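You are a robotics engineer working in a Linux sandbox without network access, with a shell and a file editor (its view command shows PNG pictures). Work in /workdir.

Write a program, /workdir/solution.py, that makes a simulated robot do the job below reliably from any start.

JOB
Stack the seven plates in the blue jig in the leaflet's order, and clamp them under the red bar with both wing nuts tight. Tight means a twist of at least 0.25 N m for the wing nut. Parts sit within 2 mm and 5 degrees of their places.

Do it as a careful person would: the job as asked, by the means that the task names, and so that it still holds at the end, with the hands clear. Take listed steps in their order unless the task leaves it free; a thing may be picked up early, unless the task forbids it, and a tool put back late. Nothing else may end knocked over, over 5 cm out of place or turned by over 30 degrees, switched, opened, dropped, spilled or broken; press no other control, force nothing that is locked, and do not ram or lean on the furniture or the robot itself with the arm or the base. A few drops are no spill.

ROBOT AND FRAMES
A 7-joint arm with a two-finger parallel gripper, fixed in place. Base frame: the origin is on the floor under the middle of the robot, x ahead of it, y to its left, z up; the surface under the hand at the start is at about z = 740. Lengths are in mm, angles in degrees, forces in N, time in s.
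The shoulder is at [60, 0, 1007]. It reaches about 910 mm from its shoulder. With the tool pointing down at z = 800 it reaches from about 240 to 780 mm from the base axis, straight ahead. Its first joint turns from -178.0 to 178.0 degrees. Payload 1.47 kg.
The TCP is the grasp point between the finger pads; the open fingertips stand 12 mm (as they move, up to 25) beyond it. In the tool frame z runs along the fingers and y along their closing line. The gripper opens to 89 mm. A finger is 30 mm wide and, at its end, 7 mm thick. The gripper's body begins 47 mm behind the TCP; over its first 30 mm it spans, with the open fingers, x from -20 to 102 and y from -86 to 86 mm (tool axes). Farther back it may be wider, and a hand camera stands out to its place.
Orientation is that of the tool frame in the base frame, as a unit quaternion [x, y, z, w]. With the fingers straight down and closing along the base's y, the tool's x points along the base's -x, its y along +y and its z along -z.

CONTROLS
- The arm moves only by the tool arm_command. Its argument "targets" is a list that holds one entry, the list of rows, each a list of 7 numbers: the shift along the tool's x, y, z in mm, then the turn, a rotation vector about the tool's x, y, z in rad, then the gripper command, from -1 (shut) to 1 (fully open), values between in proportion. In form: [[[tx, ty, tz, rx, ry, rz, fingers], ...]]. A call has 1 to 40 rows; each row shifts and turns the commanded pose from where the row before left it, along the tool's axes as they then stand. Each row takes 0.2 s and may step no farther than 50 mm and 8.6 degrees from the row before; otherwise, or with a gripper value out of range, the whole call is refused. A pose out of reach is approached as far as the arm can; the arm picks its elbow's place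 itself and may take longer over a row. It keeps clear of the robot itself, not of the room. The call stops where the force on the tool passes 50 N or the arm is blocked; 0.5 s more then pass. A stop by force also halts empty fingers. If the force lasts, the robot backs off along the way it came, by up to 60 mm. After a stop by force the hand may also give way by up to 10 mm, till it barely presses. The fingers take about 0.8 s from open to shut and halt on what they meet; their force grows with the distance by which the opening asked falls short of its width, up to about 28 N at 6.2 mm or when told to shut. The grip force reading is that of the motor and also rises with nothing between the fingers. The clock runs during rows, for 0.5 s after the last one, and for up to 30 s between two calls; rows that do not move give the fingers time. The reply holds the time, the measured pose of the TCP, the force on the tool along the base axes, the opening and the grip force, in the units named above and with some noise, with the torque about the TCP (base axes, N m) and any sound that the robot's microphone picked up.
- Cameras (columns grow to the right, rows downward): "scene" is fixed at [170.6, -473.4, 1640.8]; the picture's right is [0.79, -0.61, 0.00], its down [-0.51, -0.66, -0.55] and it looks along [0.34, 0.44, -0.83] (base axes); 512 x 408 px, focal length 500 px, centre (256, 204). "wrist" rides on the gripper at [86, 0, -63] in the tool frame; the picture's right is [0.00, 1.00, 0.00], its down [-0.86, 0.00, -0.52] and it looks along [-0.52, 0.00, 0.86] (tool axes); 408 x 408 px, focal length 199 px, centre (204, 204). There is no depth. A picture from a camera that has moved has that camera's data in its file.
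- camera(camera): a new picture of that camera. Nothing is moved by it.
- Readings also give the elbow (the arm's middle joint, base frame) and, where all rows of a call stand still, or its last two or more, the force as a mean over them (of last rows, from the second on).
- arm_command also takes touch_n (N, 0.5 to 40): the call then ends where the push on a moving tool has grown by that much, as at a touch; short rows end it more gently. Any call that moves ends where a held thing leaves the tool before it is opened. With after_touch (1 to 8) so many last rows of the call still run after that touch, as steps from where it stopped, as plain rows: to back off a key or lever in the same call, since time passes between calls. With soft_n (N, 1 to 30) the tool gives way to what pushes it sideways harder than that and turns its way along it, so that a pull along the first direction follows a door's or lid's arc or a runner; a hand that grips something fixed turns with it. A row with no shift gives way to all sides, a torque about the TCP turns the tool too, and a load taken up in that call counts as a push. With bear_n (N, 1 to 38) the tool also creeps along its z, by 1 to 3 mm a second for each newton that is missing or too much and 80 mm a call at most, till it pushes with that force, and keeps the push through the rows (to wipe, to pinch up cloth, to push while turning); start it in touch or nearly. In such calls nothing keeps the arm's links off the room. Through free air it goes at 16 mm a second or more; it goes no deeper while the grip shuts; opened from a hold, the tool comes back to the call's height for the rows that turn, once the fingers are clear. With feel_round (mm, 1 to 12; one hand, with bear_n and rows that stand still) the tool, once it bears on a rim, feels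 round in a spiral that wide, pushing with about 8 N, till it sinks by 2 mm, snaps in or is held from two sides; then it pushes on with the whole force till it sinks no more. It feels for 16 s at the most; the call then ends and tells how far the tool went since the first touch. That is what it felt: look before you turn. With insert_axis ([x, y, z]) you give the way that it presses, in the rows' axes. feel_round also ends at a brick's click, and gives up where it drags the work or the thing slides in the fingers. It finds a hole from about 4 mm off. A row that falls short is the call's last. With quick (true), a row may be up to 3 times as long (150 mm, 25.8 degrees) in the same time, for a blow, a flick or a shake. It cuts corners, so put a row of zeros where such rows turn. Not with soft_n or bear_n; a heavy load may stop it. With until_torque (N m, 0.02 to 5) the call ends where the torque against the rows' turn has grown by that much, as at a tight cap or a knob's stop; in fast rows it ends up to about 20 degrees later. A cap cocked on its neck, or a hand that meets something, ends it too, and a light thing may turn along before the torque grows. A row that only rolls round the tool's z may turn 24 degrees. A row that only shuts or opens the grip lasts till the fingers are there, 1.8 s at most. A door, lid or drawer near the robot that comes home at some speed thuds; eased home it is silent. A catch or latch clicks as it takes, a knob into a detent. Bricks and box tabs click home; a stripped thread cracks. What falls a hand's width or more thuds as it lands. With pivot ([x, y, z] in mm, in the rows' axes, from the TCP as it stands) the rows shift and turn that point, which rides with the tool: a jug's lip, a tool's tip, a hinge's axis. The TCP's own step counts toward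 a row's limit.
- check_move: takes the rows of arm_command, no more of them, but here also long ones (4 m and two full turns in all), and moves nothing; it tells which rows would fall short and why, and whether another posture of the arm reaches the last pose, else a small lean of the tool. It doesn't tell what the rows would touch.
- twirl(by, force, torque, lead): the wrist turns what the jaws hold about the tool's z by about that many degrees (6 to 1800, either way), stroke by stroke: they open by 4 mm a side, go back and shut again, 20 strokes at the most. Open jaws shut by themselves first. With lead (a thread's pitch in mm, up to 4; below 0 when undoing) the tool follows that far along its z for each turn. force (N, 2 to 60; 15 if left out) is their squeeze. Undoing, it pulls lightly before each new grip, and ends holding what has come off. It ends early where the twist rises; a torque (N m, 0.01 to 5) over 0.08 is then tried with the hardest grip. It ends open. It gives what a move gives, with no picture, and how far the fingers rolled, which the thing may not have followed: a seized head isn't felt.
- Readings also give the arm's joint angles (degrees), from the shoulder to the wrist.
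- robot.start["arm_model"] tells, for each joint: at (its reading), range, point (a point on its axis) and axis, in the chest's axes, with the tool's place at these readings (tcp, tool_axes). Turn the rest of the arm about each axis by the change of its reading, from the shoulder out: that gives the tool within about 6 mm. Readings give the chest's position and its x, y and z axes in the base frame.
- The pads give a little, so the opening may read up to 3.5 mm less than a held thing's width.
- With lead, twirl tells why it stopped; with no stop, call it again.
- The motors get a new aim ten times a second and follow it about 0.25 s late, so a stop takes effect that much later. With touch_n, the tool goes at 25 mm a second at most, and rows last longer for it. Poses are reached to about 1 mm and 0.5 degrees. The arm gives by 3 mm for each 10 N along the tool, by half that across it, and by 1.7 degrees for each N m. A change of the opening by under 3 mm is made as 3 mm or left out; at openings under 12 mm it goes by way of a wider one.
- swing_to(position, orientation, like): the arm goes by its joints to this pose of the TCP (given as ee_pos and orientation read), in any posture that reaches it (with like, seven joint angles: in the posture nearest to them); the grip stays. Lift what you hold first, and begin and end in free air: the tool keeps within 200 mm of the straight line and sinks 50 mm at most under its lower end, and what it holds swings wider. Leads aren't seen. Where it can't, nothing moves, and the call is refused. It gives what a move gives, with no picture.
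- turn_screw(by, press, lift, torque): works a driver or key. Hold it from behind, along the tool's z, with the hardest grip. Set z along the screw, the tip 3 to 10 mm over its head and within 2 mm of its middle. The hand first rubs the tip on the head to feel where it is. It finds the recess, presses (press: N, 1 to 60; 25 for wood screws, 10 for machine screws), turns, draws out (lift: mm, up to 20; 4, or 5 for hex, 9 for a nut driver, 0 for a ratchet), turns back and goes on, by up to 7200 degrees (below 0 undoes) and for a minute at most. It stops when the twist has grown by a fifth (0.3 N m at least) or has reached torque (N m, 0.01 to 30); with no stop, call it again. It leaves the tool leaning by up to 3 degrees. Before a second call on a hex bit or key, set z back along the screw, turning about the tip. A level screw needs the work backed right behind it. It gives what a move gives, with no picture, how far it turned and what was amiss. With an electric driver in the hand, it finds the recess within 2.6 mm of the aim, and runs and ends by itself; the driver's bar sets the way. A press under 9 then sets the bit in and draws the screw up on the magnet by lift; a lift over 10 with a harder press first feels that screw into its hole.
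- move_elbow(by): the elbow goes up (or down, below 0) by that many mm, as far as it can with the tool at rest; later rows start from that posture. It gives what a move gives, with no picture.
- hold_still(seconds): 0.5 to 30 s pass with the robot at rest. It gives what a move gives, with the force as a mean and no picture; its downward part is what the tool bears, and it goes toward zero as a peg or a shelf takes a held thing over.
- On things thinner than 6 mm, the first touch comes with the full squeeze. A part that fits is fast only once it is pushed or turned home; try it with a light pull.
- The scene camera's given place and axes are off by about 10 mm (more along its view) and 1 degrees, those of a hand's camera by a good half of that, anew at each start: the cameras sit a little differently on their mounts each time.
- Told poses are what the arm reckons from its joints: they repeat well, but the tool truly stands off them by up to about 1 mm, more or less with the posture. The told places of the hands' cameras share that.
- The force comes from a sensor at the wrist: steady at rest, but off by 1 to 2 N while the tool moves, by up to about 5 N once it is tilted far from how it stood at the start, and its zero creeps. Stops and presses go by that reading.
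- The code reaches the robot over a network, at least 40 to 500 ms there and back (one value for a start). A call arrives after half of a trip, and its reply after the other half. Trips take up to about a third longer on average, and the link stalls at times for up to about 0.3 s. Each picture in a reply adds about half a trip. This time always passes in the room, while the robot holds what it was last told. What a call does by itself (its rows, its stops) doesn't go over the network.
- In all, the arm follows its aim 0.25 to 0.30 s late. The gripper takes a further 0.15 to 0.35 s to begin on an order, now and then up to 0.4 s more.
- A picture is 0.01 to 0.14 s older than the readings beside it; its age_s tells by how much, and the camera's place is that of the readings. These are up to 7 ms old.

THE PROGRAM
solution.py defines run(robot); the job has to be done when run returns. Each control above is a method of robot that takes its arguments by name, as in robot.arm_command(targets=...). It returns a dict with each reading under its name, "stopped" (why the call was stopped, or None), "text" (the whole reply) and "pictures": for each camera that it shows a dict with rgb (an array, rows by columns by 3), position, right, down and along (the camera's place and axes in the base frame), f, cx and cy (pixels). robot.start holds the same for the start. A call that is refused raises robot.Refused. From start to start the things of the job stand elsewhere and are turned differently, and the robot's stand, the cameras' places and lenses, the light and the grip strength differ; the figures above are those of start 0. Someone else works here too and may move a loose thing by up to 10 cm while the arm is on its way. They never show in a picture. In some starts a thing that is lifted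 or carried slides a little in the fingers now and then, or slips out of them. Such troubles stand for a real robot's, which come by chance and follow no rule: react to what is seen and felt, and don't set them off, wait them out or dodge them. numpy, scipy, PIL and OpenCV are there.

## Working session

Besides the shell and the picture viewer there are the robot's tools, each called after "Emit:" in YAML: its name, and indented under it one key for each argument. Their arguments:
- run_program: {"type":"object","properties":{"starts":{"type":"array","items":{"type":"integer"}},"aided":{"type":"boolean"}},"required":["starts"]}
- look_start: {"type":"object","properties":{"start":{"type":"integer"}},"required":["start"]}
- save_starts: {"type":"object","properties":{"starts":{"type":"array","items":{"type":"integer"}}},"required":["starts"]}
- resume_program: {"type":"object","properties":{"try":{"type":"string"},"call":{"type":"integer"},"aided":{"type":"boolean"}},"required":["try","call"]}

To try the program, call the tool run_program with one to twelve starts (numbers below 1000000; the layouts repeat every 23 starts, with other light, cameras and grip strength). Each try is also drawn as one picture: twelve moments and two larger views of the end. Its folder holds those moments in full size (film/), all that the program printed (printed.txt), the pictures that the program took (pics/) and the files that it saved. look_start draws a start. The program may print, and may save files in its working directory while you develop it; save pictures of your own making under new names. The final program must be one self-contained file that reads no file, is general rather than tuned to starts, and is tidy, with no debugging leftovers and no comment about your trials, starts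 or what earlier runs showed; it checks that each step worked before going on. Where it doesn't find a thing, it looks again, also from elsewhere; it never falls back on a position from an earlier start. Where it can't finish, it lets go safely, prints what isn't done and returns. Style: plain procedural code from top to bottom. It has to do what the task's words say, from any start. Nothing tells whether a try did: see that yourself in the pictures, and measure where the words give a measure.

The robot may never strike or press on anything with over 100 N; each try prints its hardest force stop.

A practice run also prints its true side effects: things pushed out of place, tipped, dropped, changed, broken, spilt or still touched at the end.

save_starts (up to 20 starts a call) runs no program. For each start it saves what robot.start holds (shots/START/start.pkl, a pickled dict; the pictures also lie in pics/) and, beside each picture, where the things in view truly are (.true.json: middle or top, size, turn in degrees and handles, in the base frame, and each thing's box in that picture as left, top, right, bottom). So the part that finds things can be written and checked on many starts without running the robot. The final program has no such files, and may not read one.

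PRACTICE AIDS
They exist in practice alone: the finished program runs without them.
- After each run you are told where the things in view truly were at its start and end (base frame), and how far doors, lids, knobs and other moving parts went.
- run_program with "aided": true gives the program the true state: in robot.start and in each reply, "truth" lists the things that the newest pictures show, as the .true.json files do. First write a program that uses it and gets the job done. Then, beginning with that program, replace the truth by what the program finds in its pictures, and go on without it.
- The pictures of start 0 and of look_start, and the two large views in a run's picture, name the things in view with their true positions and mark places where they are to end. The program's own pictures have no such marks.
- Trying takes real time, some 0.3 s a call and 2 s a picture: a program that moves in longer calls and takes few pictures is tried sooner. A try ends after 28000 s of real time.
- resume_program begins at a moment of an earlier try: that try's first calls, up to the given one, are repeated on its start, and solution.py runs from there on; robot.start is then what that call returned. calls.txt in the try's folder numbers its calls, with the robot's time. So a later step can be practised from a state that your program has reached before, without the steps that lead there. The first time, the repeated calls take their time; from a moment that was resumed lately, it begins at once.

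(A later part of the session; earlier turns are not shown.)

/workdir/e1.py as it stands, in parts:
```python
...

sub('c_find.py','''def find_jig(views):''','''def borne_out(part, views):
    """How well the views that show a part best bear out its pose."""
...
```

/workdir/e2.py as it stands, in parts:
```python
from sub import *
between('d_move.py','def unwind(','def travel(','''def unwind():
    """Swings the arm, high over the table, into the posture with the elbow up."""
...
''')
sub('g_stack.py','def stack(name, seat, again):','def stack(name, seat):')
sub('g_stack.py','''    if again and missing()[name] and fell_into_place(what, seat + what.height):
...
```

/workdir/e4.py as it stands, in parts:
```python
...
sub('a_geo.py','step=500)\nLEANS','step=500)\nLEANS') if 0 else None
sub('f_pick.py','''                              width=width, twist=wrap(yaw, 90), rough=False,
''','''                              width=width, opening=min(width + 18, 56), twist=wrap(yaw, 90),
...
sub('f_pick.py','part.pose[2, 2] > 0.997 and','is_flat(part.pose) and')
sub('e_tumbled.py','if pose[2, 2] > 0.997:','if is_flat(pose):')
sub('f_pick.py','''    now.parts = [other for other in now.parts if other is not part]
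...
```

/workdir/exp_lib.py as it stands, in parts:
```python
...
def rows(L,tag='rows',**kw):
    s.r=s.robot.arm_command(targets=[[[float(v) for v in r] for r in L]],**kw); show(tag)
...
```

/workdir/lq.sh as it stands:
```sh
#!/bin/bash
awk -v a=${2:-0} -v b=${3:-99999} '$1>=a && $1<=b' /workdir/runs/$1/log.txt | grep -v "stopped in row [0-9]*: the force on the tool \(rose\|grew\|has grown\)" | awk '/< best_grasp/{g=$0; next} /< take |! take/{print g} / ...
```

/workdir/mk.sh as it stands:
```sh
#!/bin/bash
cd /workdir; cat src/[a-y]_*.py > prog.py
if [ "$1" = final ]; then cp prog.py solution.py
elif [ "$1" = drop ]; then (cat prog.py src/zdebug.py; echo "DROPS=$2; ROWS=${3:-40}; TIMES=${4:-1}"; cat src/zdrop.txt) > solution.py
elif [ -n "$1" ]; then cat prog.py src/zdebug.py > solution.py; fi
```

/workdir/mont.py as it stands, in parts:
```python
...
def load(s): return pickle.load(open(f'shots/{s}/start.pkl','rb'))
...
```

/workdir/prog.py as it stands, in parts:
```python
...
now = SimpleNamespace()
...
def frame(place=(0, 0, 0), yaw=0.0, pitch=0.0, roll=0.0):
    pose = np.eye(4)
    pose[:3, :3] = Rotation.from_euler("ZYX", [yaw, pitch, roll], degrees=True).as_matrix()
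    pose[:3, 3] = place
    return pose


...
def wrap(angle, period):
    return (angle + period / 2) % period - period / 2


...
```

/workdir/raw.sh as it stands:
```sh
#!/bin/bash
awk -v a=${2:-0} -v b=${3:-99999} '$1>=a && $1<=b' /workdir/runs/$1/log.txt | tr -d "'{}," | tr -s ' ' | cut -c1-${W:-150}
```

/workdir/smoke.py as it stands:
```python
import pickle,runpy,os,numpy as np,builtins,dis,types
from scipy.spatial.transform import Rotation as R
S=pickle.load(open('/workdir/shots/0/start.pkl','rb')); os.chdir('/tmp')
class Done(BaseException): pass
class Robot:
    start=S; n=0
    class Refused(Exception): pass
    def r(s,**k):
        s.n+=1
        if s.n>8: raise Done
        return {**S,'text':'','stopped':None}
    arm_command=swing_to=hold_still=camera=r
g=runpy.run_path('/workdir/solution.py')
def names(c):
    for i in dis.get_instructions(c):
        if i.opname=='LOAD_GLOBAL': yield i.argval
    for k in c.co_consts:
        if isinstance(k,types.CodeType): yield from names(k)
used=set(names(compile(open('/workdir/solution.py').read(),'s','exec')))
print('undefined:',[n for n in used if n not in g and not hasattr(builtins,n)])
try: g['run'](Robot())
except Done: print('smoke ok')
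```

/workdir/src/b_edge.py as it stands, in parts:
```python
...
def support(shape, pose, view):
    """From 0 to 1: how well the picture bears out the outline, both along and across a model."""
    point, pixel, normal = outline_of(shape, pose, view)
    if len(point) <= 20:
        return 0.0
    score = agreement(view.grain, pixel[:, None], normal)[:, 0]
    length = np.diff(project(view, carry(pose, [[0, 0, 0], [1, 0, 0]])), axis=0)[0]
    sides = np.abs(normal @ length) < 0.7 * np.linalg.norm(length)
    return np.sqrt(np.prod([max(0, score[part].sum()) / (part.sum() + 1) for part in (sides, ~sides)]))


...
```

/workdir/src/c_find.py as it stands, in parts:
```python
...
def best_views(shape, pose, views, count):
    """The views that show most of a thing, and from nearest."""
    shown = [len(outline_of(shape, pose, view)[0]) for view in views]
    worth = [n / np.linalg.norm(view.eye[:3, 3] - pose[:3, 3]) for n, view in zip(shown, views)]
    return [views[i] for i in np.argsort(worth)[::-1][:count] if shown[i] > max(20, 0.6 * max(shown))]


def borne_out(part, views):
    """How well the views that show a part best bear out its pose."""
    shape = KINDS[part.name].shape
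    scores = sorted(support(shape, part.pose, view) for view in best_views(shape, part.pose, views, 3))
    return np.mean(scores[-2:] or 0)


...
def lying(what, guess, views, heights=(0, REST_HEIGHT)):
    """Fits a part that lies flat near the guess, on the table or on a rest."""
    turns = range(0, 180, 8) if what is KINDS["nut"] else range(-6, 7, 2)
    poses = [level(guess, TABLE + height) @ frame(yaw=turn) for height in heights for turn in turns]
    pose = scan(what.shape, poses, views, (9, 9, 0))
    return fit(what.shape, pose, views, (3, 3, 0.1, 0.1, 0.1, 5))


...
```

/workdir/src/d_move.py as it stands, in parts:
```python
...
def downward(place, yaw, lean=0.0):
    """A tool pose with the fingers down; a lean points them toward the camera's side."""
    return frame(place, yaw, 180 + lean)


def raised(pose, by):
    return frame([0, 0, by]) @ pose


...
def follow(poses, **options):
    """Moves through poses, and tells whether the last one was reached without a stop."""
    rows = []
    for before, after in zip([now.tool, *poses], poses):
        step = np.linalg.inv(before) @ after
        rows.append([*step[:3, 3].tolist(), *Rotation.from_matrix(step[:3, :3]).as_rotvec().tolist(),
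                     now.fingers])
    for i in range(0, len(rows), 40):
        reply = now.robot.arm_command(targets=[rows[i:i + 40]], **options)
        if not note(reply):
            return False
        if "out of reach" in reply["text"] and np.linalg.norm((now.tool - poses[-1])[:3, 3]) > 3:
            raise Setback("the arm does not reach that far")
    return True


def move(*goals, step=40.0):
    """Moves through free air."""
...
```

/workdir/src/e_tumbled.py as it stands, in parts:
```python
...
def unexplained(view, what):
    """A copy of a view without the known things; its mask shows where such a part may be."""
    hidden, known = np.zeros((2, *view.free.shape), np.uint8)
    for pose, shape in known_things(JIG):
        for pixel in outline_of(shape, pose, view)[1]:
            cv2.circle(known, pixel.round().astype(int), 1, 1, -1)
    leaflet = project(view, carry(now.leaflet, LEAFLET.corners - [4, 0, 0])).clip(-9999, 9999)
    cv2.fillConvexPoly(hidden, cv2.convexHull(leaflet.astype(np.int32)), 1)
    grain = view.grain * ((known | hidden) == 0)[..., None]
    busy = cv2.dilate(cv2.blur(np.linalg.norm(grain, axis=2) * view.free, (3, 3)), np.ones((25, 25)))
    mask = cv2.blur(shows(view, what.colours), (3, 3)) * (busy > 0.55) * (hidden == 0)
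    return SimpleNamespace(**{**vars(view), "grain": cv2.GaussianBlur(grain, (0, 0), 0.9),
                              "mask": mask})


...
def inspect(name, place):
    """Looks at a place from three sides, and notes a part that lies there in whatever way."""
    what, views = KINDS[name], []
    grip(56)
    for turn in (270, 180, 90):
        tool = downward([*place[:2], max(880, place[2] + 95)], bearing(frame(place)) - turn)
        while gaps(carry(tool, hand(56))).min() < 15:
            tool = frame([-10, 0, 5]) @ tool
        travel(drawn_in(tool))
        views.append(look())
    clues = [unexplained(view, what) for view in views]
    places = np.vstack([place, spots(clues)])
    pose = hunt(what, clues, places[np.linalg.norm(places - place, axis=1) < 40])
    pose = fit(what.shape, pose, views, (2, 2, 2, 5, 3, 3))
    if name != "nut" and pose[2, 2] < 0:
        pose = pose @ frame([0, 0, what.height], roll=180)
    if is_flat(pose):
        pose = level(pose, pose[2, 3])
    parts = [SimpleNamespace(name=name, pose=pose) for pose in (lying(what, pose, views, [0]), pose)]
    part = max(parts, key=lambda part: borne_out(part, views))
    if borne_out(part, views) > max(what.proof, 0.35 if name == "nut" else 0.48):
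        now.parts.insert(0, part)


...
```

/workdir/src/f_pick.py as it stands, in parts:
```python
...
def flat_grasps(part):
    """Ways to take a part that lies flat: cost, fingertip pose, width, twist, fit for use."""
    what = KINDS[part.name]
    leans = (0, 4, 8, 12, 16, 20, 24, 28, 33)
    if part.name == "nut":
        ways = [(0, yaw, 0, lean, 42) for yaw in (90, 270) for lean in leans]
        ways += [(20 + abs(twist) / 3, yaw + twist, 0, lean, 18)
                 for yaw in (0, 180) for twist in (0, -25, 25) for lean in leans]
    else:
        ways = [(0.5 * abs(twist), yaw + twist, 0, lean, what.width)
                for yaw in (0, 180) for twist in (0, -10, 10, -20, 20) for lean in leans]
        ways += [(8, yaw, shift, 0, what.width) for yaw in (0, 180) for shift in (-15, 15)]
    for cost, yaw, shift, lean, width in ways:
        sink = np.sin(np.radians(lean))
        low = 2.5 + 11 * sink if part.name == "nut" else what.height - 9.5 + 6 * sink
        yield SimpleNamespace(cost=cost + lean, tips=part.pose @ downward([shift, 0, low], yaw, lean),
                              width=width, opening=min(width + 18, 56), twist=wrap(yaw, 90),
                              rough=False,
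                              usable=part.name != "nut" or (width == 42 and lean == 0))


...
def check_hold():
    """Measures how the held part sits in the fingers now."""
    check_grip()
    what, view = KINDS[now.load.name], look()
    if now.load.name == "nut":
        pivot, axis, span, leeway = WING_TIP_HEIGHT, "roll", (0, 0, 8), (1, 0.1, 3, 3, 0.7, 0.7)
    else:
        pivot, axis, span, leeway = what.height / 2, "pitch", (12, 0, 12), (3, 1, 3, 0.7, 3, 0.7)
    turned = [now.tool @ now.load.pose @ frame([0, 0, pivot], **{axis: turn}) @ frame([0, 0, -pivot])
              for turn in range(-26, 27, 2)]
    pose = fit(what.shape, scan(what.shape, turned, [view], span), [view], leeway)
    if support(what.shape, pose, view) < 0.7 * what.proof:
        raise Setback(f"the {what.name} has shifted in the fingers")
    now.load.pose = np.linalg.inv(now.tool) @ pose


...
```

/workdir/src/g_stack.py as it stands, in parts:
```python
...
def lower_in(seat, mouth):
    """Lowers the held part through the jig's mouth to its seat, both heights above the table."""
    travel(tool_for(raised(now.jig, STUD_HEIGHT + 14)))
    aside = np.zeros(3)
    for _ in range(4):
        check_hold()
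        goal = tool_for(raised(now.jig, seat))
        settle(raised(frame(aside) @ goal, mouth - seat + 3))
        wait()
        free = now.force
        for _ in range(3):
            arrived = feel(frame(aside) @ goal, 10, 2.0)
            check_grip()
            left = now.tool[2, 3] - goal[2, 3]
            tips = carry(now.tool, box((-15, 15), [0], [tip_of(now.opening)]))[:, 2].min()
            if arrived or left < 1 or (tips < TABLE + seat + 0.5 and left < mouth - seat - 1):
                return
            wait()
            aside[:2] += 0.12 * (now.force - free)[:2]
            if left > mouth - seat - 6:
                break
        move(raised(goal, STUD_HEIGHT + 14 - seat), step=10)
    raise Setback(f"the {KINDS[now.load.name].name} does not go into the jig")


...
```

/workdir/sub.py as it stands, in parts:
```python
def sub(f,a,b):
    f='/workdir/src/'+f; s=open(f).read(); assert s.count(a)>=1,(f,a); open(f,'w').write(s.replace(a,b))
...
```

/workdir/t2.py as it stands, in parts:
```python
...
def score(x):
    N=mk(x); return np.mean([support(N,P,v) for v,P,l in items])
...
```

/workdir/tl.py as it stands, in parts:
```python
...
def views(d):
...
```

```bash
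cd /workdir && W=170 ./raw.sh 025_start44 195 345 | grep -av "view\|best_grasp\|hunt\|sweep\|unwind" | sed 's/T \[[^]]*\]//; s/mean force.*//; s/np.float64//g' | awk '$1<232 || $2!="."' | cut -c1-135
```

```text
 196.0 . 107 [604.5 -139.2 856.5 -90.0 0.4] F [0.0 -0.1 0.1]  o 0.0 j3 -15 j7 -110 
 196.0 < stack_ends_at True 
 196.0 < stack None 
 196.0 > stack blued 42.0
 196.0 > take blued
 197.8 . 108 [604.5 -139.1 856.2 -90.0 0.4] F [-0.2 -0.3 0.1]  o 50.0 j3 -15 j7 -110 
 201.5 . 109 [617.0 -448.4 817.7 -170.9 4.0] F [-0.2 -0.2 0.0]  o 50.0 j3 -26 j7 -59 
 201.5 > check_place name: blued pose: [620.0 -447.3 754.0 9.0 0.0]
 201.5 < check_place True [0.89]
 203.1 . 111 [616.6 -446.9 796.6 -170.9 4.0] F [-0.2 -0.2 0.1]  o 50.0 j3 -26 j7 -59 
 204.2 . 112 [617.5 -447.5 793.0 -170.9 4.0] F [-0.3 -0.2 0.0]  o 50.0 j3 -26 j7 -59 
 206.4 . 113 [617.9 -448.3 775.9 -170.8 4.1] F [-0.2 0.0 0.2]  o 50.0 j3 -25 j7 -59 
 207.9 . 114 [617.9 -448.3 775.6 -170.8 4.1] F [-0.1 -0.3 0.2]  o 31.8 j3 -25 j7 -59 
 209.8 . 115 [618.0 -447.8 800.6 -170.8 4.0] F [-0.1 -0.3 -1.5]  o 31.8 j3 -25 j7 -59 
 209.8 < take None name: blued pose: [0.8 0.0 21.6 -179.8 4.1]
 209.8 > lower_in 42.0 64.4
 213.5 . 116 [606.9 -141.5 867.4 -90.1 4.2] F [-0.1 -0.3 -1.3]  o 31.8 j3 -14 j7 -113 
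 213.5 > check_hold
 213.5 < check_hold None ([-0.5 0.1 -24.2 179.9 3.4] [0.85])
 215.2 . 118 [604.3 -140.7 838.9 -89.6 3.3] F [-0.2 -0.4 -1.3]  o 31.8 j3 -14 j7 -114 
 216.4 . 119 [605.1 -141.4 833.1 -90.1 3.1] F [-0.1 -0.3 -1.5]  o 31.8 j3 -14 j7 -113 
 217.6 . 120 [605.1 -141.4 833.1 -90.1 3.1] F [-0.1 -0.2 -1.5]  o 31.8 j3 -14 j7 -113 
 221.5 . 121 [605.2 -141.4 810.9 -89.7 3.8] F [-1.0 -0.1 0.8]  o 31.8 j3 -12 j7 -115 stopped in row 14: the force on the tool changed b
 222.7 . 122 [605.2 -141.4 810.9 -89.6 3.8] F [-0.7 -0.2 0.8]  o 31.8 j3 -12 j7 -115 
 224.7 . 123 [605.4 -141.2 810.7 -89.8 3.1] F [-0.5 -0.3 0.9]  o 31.8 j3 -13 j7 -114 stopped in row 3: the force on the tool changed by
 225.9 . 124 [605.4 -141.2 810.8 -89.8 3.1] F [-0.1 -0.4 0.7]  o 31.8 j3 -13 j7 -114 
 227.6 . 125 [605.4 -141.3 810.8 -89.8 3.1] F [-0.5 -0.1 1.0]  o 31.8 j3 -13 j7 -114 stopped in row 3: the force on the tool changed by
 228.8 . 126 [605.4 -141.3 810.8 -89.8 3.1] F [-0.3 -0.1 0.9]  o 31.8 j3 -13 j7 -114 
 230.8 . 127 [605.4 -141.5 871.3 -89.7 3.8] F [0.0 -0.3 -0.2]  o 0.0 j3 -13 j7 -113 stopped in row 8: the held thing left the tool; the
 230.8 ! lower_in a move was cut short
 230.8 ! stack a move was cut short
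 230.8 > free_hand
 233.8 < free_hand None 
 233.8 > stack blued 42.0
 233.8 > fell_into_place name: blued plate width: 32 height: 6 48.0
 241.5 > stack_ends_at 48.0
 251.4 < stack_ends_at False 
 251.4 < fell_into_place False 
 251.4 > search blued
 283.3 > inspect blued [708.8 -161.9 743.0]
 308.5 < inspect None (0.88 [708.8 -161.6 740.1 62.8 0.0] (1.0))
 308.5 < search None 
 308.5 > take blued
 320.7 > check_place name: blued pose: [708.8 -161.6 740.1 62.8 0.0]
 320.7 < check_place True [0.82]
 333.3 < take None name: blued pose: [0.1 0.0 25.9 180.0 0.0]
 333.3 > lower_in 42.0 64.4
 335.7 > check_hold
 335.7 < check_hold None ([0.2 0.1 -26.1 180.0 0.0] [0.86])
```

```bash
cd /workdir && python3 - <<'EOF'
from sub import *
sub('g_stack.py','''                break
        move(raised(goal''','''                break
        if left < min(9, mouth - seat - 6):
            return
        move(raised(goal''')
sub('b_edge.py','''    return np.sqrt(np.prod([max(0, score[part].sum()) / (part.sum() + 1) for part in (sides, ~sides)]))''',
'''    return np.sqrt(np.prod([max(0, score[on].sum()) / (on.sum() + 1) for on in (sides, ~sides)]))''')
sub('c_find.py','''    return [views[i] for i in np.argsort(worth)[::-1][:count] if shown[i] > max(20, 0.6 * max(shown))]''',
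'''    enough = max(20, 0.6 * max(shown))
    return [views[i] for i in np.argsort(worth)[::-1][:count] if shown[i] > enough]''')
sub('c_find.py','''    scores = sorted(support(shape, part.pose, view) for view in best_views(shape, part.pose, views, 3))
    return np.mean(scores[-2:] or 0)''','''    near = best_views(shape, part.pose, views, 3)
    return np.mean(sorted(support(shape, part.pose, view) for view in near)[-2:] or 0)''')
sub('d_move.py','''        rows.append([*step[:3, 3].tolist(), *Rotation.from_matrix(step[:3, :3]).as_rotvec().tolist(),
                     now.fingers])''','''        turn = Rotation.from_matrix(step[:3, :3]).as_rotvec()
        rows.append(np.r_[step[:3, 3], turn, now.fingers].tolist())''')
sub('e_tumbled.py','''    busy = cv2.dilate(cv2.blur(np.linalg.norm(grain, axis=2) * view.free, (3, 3)), np.ones((25, 25)))''',
'''    edges = cv2.blur(np.linalg.norm(grain, axis=2) * view.free, (3, 3))
    busy = cv2.dilate(edges, np.ones((25, 25)))''')
sub('e_tumbled.py','''    parts = [SimpleNamespace(name=name, pose=pose) for pose in (lying(what, pose, views, [0]), pose)]
    part = max(parts, key=lambda part: borne_out(part, views))''','''    poses = lying(what, pose, views, [0]), pose
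    part = max((SimpleNamespace(name=name, pose=pose) for pose in poses),
               key=lambda part: borne_out(part, views))''')
sub('f_pick.py','''        yield SimpleNamespace(cost=cost + lean, tips=part.pose @ downward([shift, 0, low], yaw, lean),
                              width=width, opening=min(width + 18, 56), twist=wrap(yaw, 90),
                              rough=False,
                              usable=part.name != "nut" or (width == 42 and lean == 0))''',
'''        tips = part.pose @ downward([shift, 0, low], yaw, lean)
        usable = part.name != "nut" or (width == 42 and lean == 0)
        yield SimpleNamespace(cost=cost + lean, tips=tips, width=width, opening=min(width + 18, 56),
                              twist=wrap(yaw, 90), rough=False, usable=usable)''')
sub('f_pick.py','''    """Ways to take a part that lies flat: cost, fingertip pose, width, twist, fit for use."""''',
'''    """Ways to take a part that lies flat; with a usable one it can be fitted straight away."""''')
sub('f_pick.py','''    turned = [now.tool @ now.load.pose @ frame([0, 0, pivot], **{axis: turn}) @ frame([0, 0, -pivot])
              for turn in range(-26, 27, 2)]''','''    pinch = now.tool @ now.load.pose @ frame([0, 0, pivot])
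    turned = [pinch @ frame(**{axis: turn}) @ frame([0, 0, -pivot]) for turn in range(-26, 27, 2)]''')
EOF
./mk.sh drop "(10,8,6,4)" 45 1 && python3 smoke.py && awk 'length>100{print FILENAME":"FNR": "length}' src/[a-y]*.py
```

```text
undefined: []
smoke ok
```

Emit:
run_program:
  starts: [3,8,65,66,67,68,79,80]

```text
start 3: the program ran to its end; ended at 676 s after 336 calls; force stops 0; side effects: none; picture: runs/026_start3/film.png
truly, at the start (base frame, mm): thick black plate middle [751.0, 138.0, 758.0], turned -15.0 degrees; copper plate middle [630.0, -270.0, 756.0], turned 0.0 degrees; bright plate middle [781.0, 254.0, 756.0], turned -15.0 degrees; blued plate middle [631.0, -390.0, 757.0], turned 0.0 degrees; bright plate middle [735.0, 80.0, 756.0], turned -15.0 degrees; copper plate middle [766.0, 196.0, 756.0], turned -15.0 degrees; thick black plate middle [630.0, -330.0, 758.0], turned 0.0 degrees; clamp bar middle [631.0, -450.0, 759.0], turned 0.0 degrees; wing nut middle [532.0, -357.0, 750.0], turned 33.0 degrees; wing nut middle [498.0, -44.0, 750.0], turned -89.0 degrees
truly, at the end (base frame, mm): thick black plate middle [655.0, -90.0, 801.0], turned -90.0 degrees; clamp bar middle [631.0, -450.0, 759.0], turned 0.0 degrees; wing nut middle [532.0, -357.0, 750.0], turned 33.0 degrees; wing nut middle [498.0, -44.0, 750.0], turned -89.0 degrees; leaflet middle [954.0, -122.0, 873.0], turned -88.0 degrees; plate rest middle [631.0, -360.0, 747.0], turned -90.0 degrees
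98 DROP black [-100.3, 10.4, 139.7]
102 lower_in a move was cut short
355 DROP bright [-0.2, -0.6, 75.1]
358 lower_in the bright plate has slipped out of the fingers
446 DROP bright [-5.2, 0.9, 90.5]
450 lower_in a move was cut short
542 DROP black [48.8, -21.0, 140.6]
545 lower_in a move was cut short
Stopped, because test over. Not done: fitting a red bar, fitting a win
end 676 real 704

start 8: the program ran to its end; ended at 843 s after 431 calls; force stops 1, the hardest at 50 N; side effects: none; picture: runs/026_start8/film.png
truly, at the start (base frame, mm): thick black plate middle [653.0, 181.0, 758.0], turned -26.0 degrees; copper plate middle [710.0, -288.0, 756.0], turned -4.0 degrees; bright plate middle [705.0, 289.0, 756.0], turned -26.0 degrees; blued plate middle [703.0, -408.0, 757.0], turned -4.0 degrees; bright plate middle [626.0, 127.0, 756.0], turned -26.0 degrees; copper plate middle [679.0, 235.0, 756.0], turned -26.0 degrees; thick black plate middle [707.0, -348.0, 758.0], turned -4.0 degrees; clamp bar middle [699.0, -468.0, 759.0], turned -4.0 degrees; wing nut middle [744.0, 0.0, 750.0], turned 70.0 degrees; wing nut middle [742.0, -162.0, 750.0], turned 40.0 degrees; plate rest middle [666.0, 208.0, 747.0], turned -116.0 degrees
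truly, at the end (base frame, mm): thick black plate middle [655.0, -89.0, 801.0], turned 90.0 degrees; blued plate middle [655.0, -90.0, 785.0], turned 90.0 degrees; thick black plate middle [655.0, -90.0, 768.0], turned 90.0 degrees; clamp bar middle [699.0, -468.0, 759.0], turned -4.0 degrees; wing nut middle [744.0, 0.0, 750.0], turned 70.0 degrees; wing nut middle [742.0, -162.0, 750.0], turned 40.0 degrees; leaflet middle [904.0, -82.0, 873.0], turned -95.0 degrees; plate rest middle [705.0, -378.0, 747.0], turned -94.0 degrees; plate rest middle [666.0, 208.0, 747.0], turned -116.0 degrees
98 DROP black [-3.4, 0.2, 85.3]
101 lower_in the black plate has slipped out of the fingers
173 DROP bright [100.9, 13.1, 139.7]
176 lower_in a move was cut short
276 take the fingers missed the bright plate
378 take the fingers missed the bright plate
560 DROP bright [201.9, -25.9, 139.1]
562 lower_in a move was cut short
734 DROP black [144.8, 2.0, 139.6]
737 lower_in a move was cut short
Stopped, because test over. Not done: fitting a red bar, fitting a win
end 843 real 851

start 65: the program ran to its end; ended at 844 s after 404 calls; force stops 0; side effects: none; picture: runs/026_start65/film.png
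truly, at the start (base frame, mm): thick black plate middle [534.0, 171.0, 758.0], turned -30.0 degrees; copper plate middle [522.0, -195.0, 756.0], turned 19.0 degrees; bright plate middle [595.0, 275.0, 756.0], turned -30.0 degrees; blued plate middle [562.0, -308.0, 757.0], turned 19.0 degrees; bright plate middle [504.0, 119.0, 756.0], turned -30.0 degrees; copper plate middle [564.0, 223.0, 756.0], turned -30.0 degrees; thick black plate middle [542.0, -251.0, 758.0], turned 19.0 degrees; clamp bar middle [582.0, -365.0, 759.0], turned 19.0 degrees; wing nut middle [678.0, -78.0, 750.0], turned -42.0 degrees; wing nut middle [562.0, -479.0, 750.0], turned 111.0 degrees; plate rest middle [552.0, -280.0, 747.0], turned -71.0 degrees
truly, at the end (base frame, mm): thick black plate middle [605.0, -40.0, 801.0], turned 90.0 degrees; copper plate middle [605.0, -40.0, 775.0], turned 90.0 degrees; bright plate middle [605.0, -40.0, 790.0], turned 90.0 degrees; blued plate middle [605.0, -40.0, 785.0], turned 90.0 degrees; bright plate middle [605.0, -40.0, 779.0], turned 90.0 degrees; copper plate middle [605.0, -40.0, 795.0], turned 90.0 degrees; thick black plate middle [605.0, -40.0, 768.0], turned -90.0 degrees; clamp bar middle [582.0, -365.0, 759.0], turned 19.0 degrees; wing nut middle [678.0, -78.0, 750.0], turned -42.0 degrees; wing nut middle [562.0, -479.0, 750.0], turned 111.0 degrees; leaflet middle [842.0, -31.0, 873.0], turned -83.0 degrees; plate rest middle [549.0, 197.0, 747.0], turned -120.0 degrees; plate rest middle [552.0, -280.0, 747.0], turned -71.0 degrees
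101 DROP black [-23.8, 7.3, 140.5]
104 lower_in a move was cut short
378 DROP bright [131.1, 81.7, 140.3]
381 lower_in a move was cut short
568 DROP bright [236.9, 6.8, 140.2]
571 lower_in a move was cut short
816 DROP black [0.3, 0.4, 132.4]
820 lower_in a move was cut short
Stopped, because test over. Not done: fitting a red bar, fitting a win
end 843 real 834

start 66: the program ran to its end; ended at 656 s after 362 calls; force stops 0; side effects: none; picture: runs/026_start66/film.png
truly, at the start (base frame, mm): thick black plate middle [554.0, 88.0, 758.0], turned 33.0 degrees; copper plate middle [605.0, -281.0, 756.0], turned 12.0 degrees; bright plate middle [488.0, 188.0, 756.0], turned 33.0 degrees; blued plate middle [631.0, -398.0, 757.0], turned 12.0 degrees; bright plate middle [587.0, 37.0, 756.0], turned 33.0 degrees; copper plate middle [521.0, 138.0, 756.0], turned 33.0 degrees; thick black plate middle [618.0, -339.0, 758.0], turned 12.0 degrees; clamp bar middle [643.0, -457.0, 759.0], turned 12.0 degrees; wing nut middle [767.0, -157.0, 750.0], turned 29.0 degrees; wing nut middle [730.0, -270.0, 750.0], turned 158.0 degrees; plate rest middle [624.0, -369.0, 747.0], turned -78.0 degrees; plate rest middle [538.0, 113.0, 747.0], turned -57.0 degrees
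truly, at the end (base frame, mm): thick black plate middle [655.0, -90.0, 768.0], turned 90.0 degrees; bright plate middle [655.0, -90.0, 790.0], turned 90.0 degrees; blued plate middle [655.0, -90.0, 785.0], turned 90.0 degrees; thick black plate middle [655.0, -89.0, 801.0], turned 90.0 degrees; clamp bar middle [643.0, -457.0, 759.0], turned 12.0 degrees; wing nut middle [767.0, -157.0, 750.0], turned 29.0 degrees; wing nut middle [730.0, -270.0, 750.0], turned 158.0 degrees; leaflet middle [937.0, -191.0, 873.0], turned -82.0 degrees; plate rest middle [538.0, 113.0, 747.0], turned -57.0 degrees; plate rest middle [624.0, -369.0, 747.0], turned -78.0 degrees
84 DROP black [110.7, 63.3, 140.2]
87 lower_in a move was cut short
264 DROP bright [-4.7, 0.5, 128.3]
267 lower_in a move was cut short
404 DROP black [-49.8, 6.8, 139.9]
407 lower_in a move was cut short
490 take the fingers met something over the black plate
Stopped, because test over. Not done: fitting a red bar, fitting a win
end 656 real 696

start 67: the program ran to its end; ended at 662 s after 360 calls; force stops 0; side effects: none; picture: runs/026_start67/film.png
truly, at the start (base frame, mm): thick black plate middle [584.0, 131.0, 758.0], turned -8.0 degrees; copper plate middle [601.0, -329.0, 756.0], turned 9.0 degrees; bright plate middle [600.0, 250.0, 756.0], turned -8.0 degrees; blued plate middle [619.0, -448.0, 757.0], turned 9.0 degrees; bright plate middle [576.0, 72.0, 756.0], turned -8.0 degrees; copper plate middle [592.0, 190.0, 756.0], turned -8.0 degrees; thick black plate middle [610.0, -388.0, 758.0], turned 9.0 degrees; clamp bar middle [629.0, -507.0, 759.0], turned 9.0 degrees; wing nut middle [467.0, -24.0, 750.0], turned 29.0 degrees; wing nut middle [487.0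, -140.0, 750.0], turned 12.0 degrees; plate rest middle [588.0, 161.0, 747.0], turned -98.0 degrees
truly, at the end (base frame, mm): thick black plate middle [605.0, -140.0, 801.0], turned 90.0 degrees; thick black plate middle [605.0, -140.0, 768.0], turned 90.0 degrees; clamp bar middle [629.0, -507.0, 759.0], turned 9.0 degrees; wing nut middle [467.0, -24.0, 750.0], turned 29.0 degrees; wing nut middle [487.0, -140.0, 750.0], turned 12.0 degrees; leaflet middle [842.0, -201.0, 873.0], turned -91.0 degrees; plate rest middle [615.0, -418.0, 747.0], turned -81.0 degrees; plate rest middle [588.0, 161.0, 747.0], turned -98.0 degrees
90 DROP black [-90.4, -1.6, 140.5]
93 lower_in a move was cut short
310 DROP bright [130.5, 18.2, 140.2]
313 lower_in a move was cut short
546 DROP black [188.1, 15.7, 139.8]
549 lower_in a move was cut short
Stopped, because test over. Not done: fitting a red bar, fitting a win
end 662 real 694

start 68: the program ran to its end; ended at 443 s after 262 calls; force stops 0; side effects: none; picture: runs/026_start68/film.png
truly, at the start (base frame, mm): thick black plate middle [633.0, 235.0, 758.0], turned 27.0 degrees; copper plate middle [733.0, -70.0, 756.0], turned 3.0 degrees; bright plate middle [579.0, 342.0, 756.0], turned 27.0 degrees; blued plate middle [738.0, -190.0, 757.0], turned 3.0 degrees; bright plate middle [660.0, 181.0, 756.0], turned 27.0 degrees; copper plate middle [606.0, 288.0, 756.0], turned 27.0 degrees; thick black plate middle [735.0, -130.0, 758.0], turned 3.0 degrees; clamp bar middle [741.0, -250.0, 759.0], turned 3.0 degrees; wing nut middle [475.0, 154.0, 750.0], turned 62.0 degrees; wing nut middle [441.0, 79.0, 750.0], turned 27.0 degrees
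truly, at the end (base frame, mm): thick black plate middle [605.0, 10.0, 801.0], turned 90.0 degrees; copper plate middle [605.0, 10.0, 775.0], turned 90.0 degrees; bright plate middle [605.0, 10.0, 790.0], turned 90.0 degrees; blued plate middle [605.0, 10.0, 785.0], turned 90.0 degrees; bright plate middle [605.0, 10.0, 779.0], turned 90.0 degrees; copper plate middle [605.0, 10.0, 795.0], turned 90.0 degrees; thick black plate middle [605.0, 10.0, 768.0], turned 90.0 degrees; clamp bar middle [741.0, -250.0, 759.0], turned 3.0 degrees; wing nut middle [475.0, 154.0, 750.0], turned 62.0 degrees; wing nut middle [441.0, 79.0, 750.0], turned 27.0 degrees; plate rest middle [737.0, -160.0, 747.0], turned -87.0 degrees; plate rest middle [620.0, 262.0, 747.0], turned -63.0 degrees; leaflet middle [923.0, 28.0, 873.0], turned -94.0 degrees
96 DROP black [0.3, -0.8, 85.4]
99 lower_in the black plate has slipped out of the fingers
174 DROP bright [1.2, 0.4, 95.0]
178 lower_in a move was cut short
255 DROP bright [-0.8, -0.0, 72.5]
258 lower_in the bright plate has slipped out of the fingers
325 DROP black [224.5, -28.1, 64.5]
328 take a move was cut short
Stopped, because test over. Not done: fitting a red bar, fitting a win
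end 443 real 463

start 79: the program ran to its end; ended at 538 s after 275 calls; force stops 0; side effects: none; picture: runs/026_start79/film.png
truly, at the start (base frame, mm): thick black plate middle [579.0, 209.0, 758.0], turned 2.0 degrees; copper plate middle [554.0, -184.0, 756.0], turned 19.0 degrees; bright plate middle [574.0, 328.0, 756.0], turned 2.0 degrees; blued plate middle [593.0, -298.0, 757.0], turned 19.0 degrees; bright plate middle [581.0, 149.0, 756.0], turned 2.0 degrees; copper plate middle [576.0, 269.0, 756.0], turned 2.0 degrees; thick black plate middle [574.0, -241.0, 758.0], turned 19.0 degrees; clamp bar middle [613.0, -354.0, 759.0], turned 19.0 degrees; wing nut middle [542.0, -41.0, 750.0], turned 72.0 degrees; wing nut middle [471.0, -429.0, 750.0], turned 105.0 degrees; plate rest middle [577.0, 239.0, 747.0], turned -88.0 degrees
truly, at the end (base frame, mm): thick black plate middle [655.0, -40.0, 801.0], turned 90.0 degrees; thick black plate middle [655.0, -40.0, 768.0], turned 90.0 degrees; clamp bar middle [613.0, -354.0, 759.0], turned 19.0 degrees; wing nut middle [542.0, -41.0, 750.0], turned 72.0 degrees; wing nut middle [471.0, -429.0, 750.0], turned 105.0 degrees; leaflet middle [865.0, -111.0, 873.0], turned -86.0 degrees; plate rest middle [583.0, -269.0, 747.0], turned -71.0 degrees; plate rest middle [577.0, 239.0, 747.0], turned -88.0 degrees
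107 DROP black [-0.3, -0.1, 85.1]
110 lower_in the black plate has slipped out of the fingers
195 DROP bright [-0.1, 0.5, 88.2]
199 lower_in a move was cut short
276 DROP bright [133.7, 28.8, 140.8]
279 lower_in a move was cut short
Stopped, because test over. Not done: fitting a red bar, fitting a win
end 538 real 555

start 80: the program ran to its end; ended at 558 s after 295 calls; force stops 0; side effects: none; picture: runs/026_start80/film.png
truly, at the start (base frame, mm): thick black plate middle [718.0, 227.0, 758.0], turned 33.0 degrees; copper plate middle [714.0, -155.0, 756.0], turned 16.0 degrees; bright plate middle [653.0, 328.0, 756.0], turned 33.0 degrees; blued plate middle [747.0, -270.0, 757.0], turned 16.0 degrees; bright plate middle [751.0, 177.0, 756.0], turned 33.0 degrees; copper plate middle [686.0, 278.0, 756.0], turned 33.0 degrees; thick black plate middle [731.0, -212.0, 758.0], turned 16.0 degrees; clamp bar middle [764.0, -328.0, 759.0], turned 16.0 degrees; wing nut middle [376.0, 47.0, 750.0], turned -45.0 degrees; wing nut middle [492.0, 32.0, 750.0], turned 85.0 degrees; plate rest middle [702.0, 252.0, 747.0], turned -57.0 degrees
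truly, at the end (base frame, mm): thick black plate middle [655.0, 10.0, 768.0], turned 90.0 degrees; copper plate middle [655.0, 10.0, 775.0], turned 90.0 degrees; bright plate middle [655.0, 10.0, 790.0], turned 90.0 degrees; blued plate middle [655.0, 10.0, 785.0], turned 90.0 degrees; bright plate middle [655.0, 10.0, 779.0], turned 90.0 degrees; copper plate middle [655.0, 10.0, 795.0], turned 90.0 degrees; thick black plate middle [655.0, 10.0, 801.0], turned 90.0 degrees; clamp bar middle [764.0, -328.0, 759.0], turned 16.0 degrees; wing nut middle [376.0, 47.0, 750.0], turned -45.0 degrees; wing nut middle [492.0, 32.0, 750.0], turned 85.0 degrees; leaflet middle [939.0, 52.0, 873.0], turned -84.0 degrees; plate rest middle [702.0, 252.0, 747.0], turned -57.0 degrees; plate rest middle [739.0, -241.0, 747.0], turned -74.0 degrees
94 DROP black [-0.2, -1.4, 131.4]
98 lower_in a move was cut short
173 DROP bright [123.6, -70.5, 140.5]
177 lower_in a move was cut short
364 DROP bright [198.4, 2.5, 140.0]
368 lower_in a move was cut short
Stopped, because test over. Not done: fitting a red bar, fitting a win
end 558 real 588
```

```bash
cd /workdir && ./mk.sh final && python3 smoke.py; wc -l solution.py; cat mk.sh
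```

```text
undefined: []
smoke ok
1343 solution.py
#!/bin/bash
cd /workdir; cat src/[a-y]_*.py > prog.py
if [ "$1" = final ]; then cp prog.py solution.py
elif [ "$1" = drop ]; then (cat prog.py src/zdebug.py; echo "DROPS=$2; ROWS=${3:-40}; TIMES=${4:-1}"; cat src/zdrop.txt) > solution.py
elif [ -n "$1" ]; then cat prog.py src/zdebug.py > solution.py; fi
```

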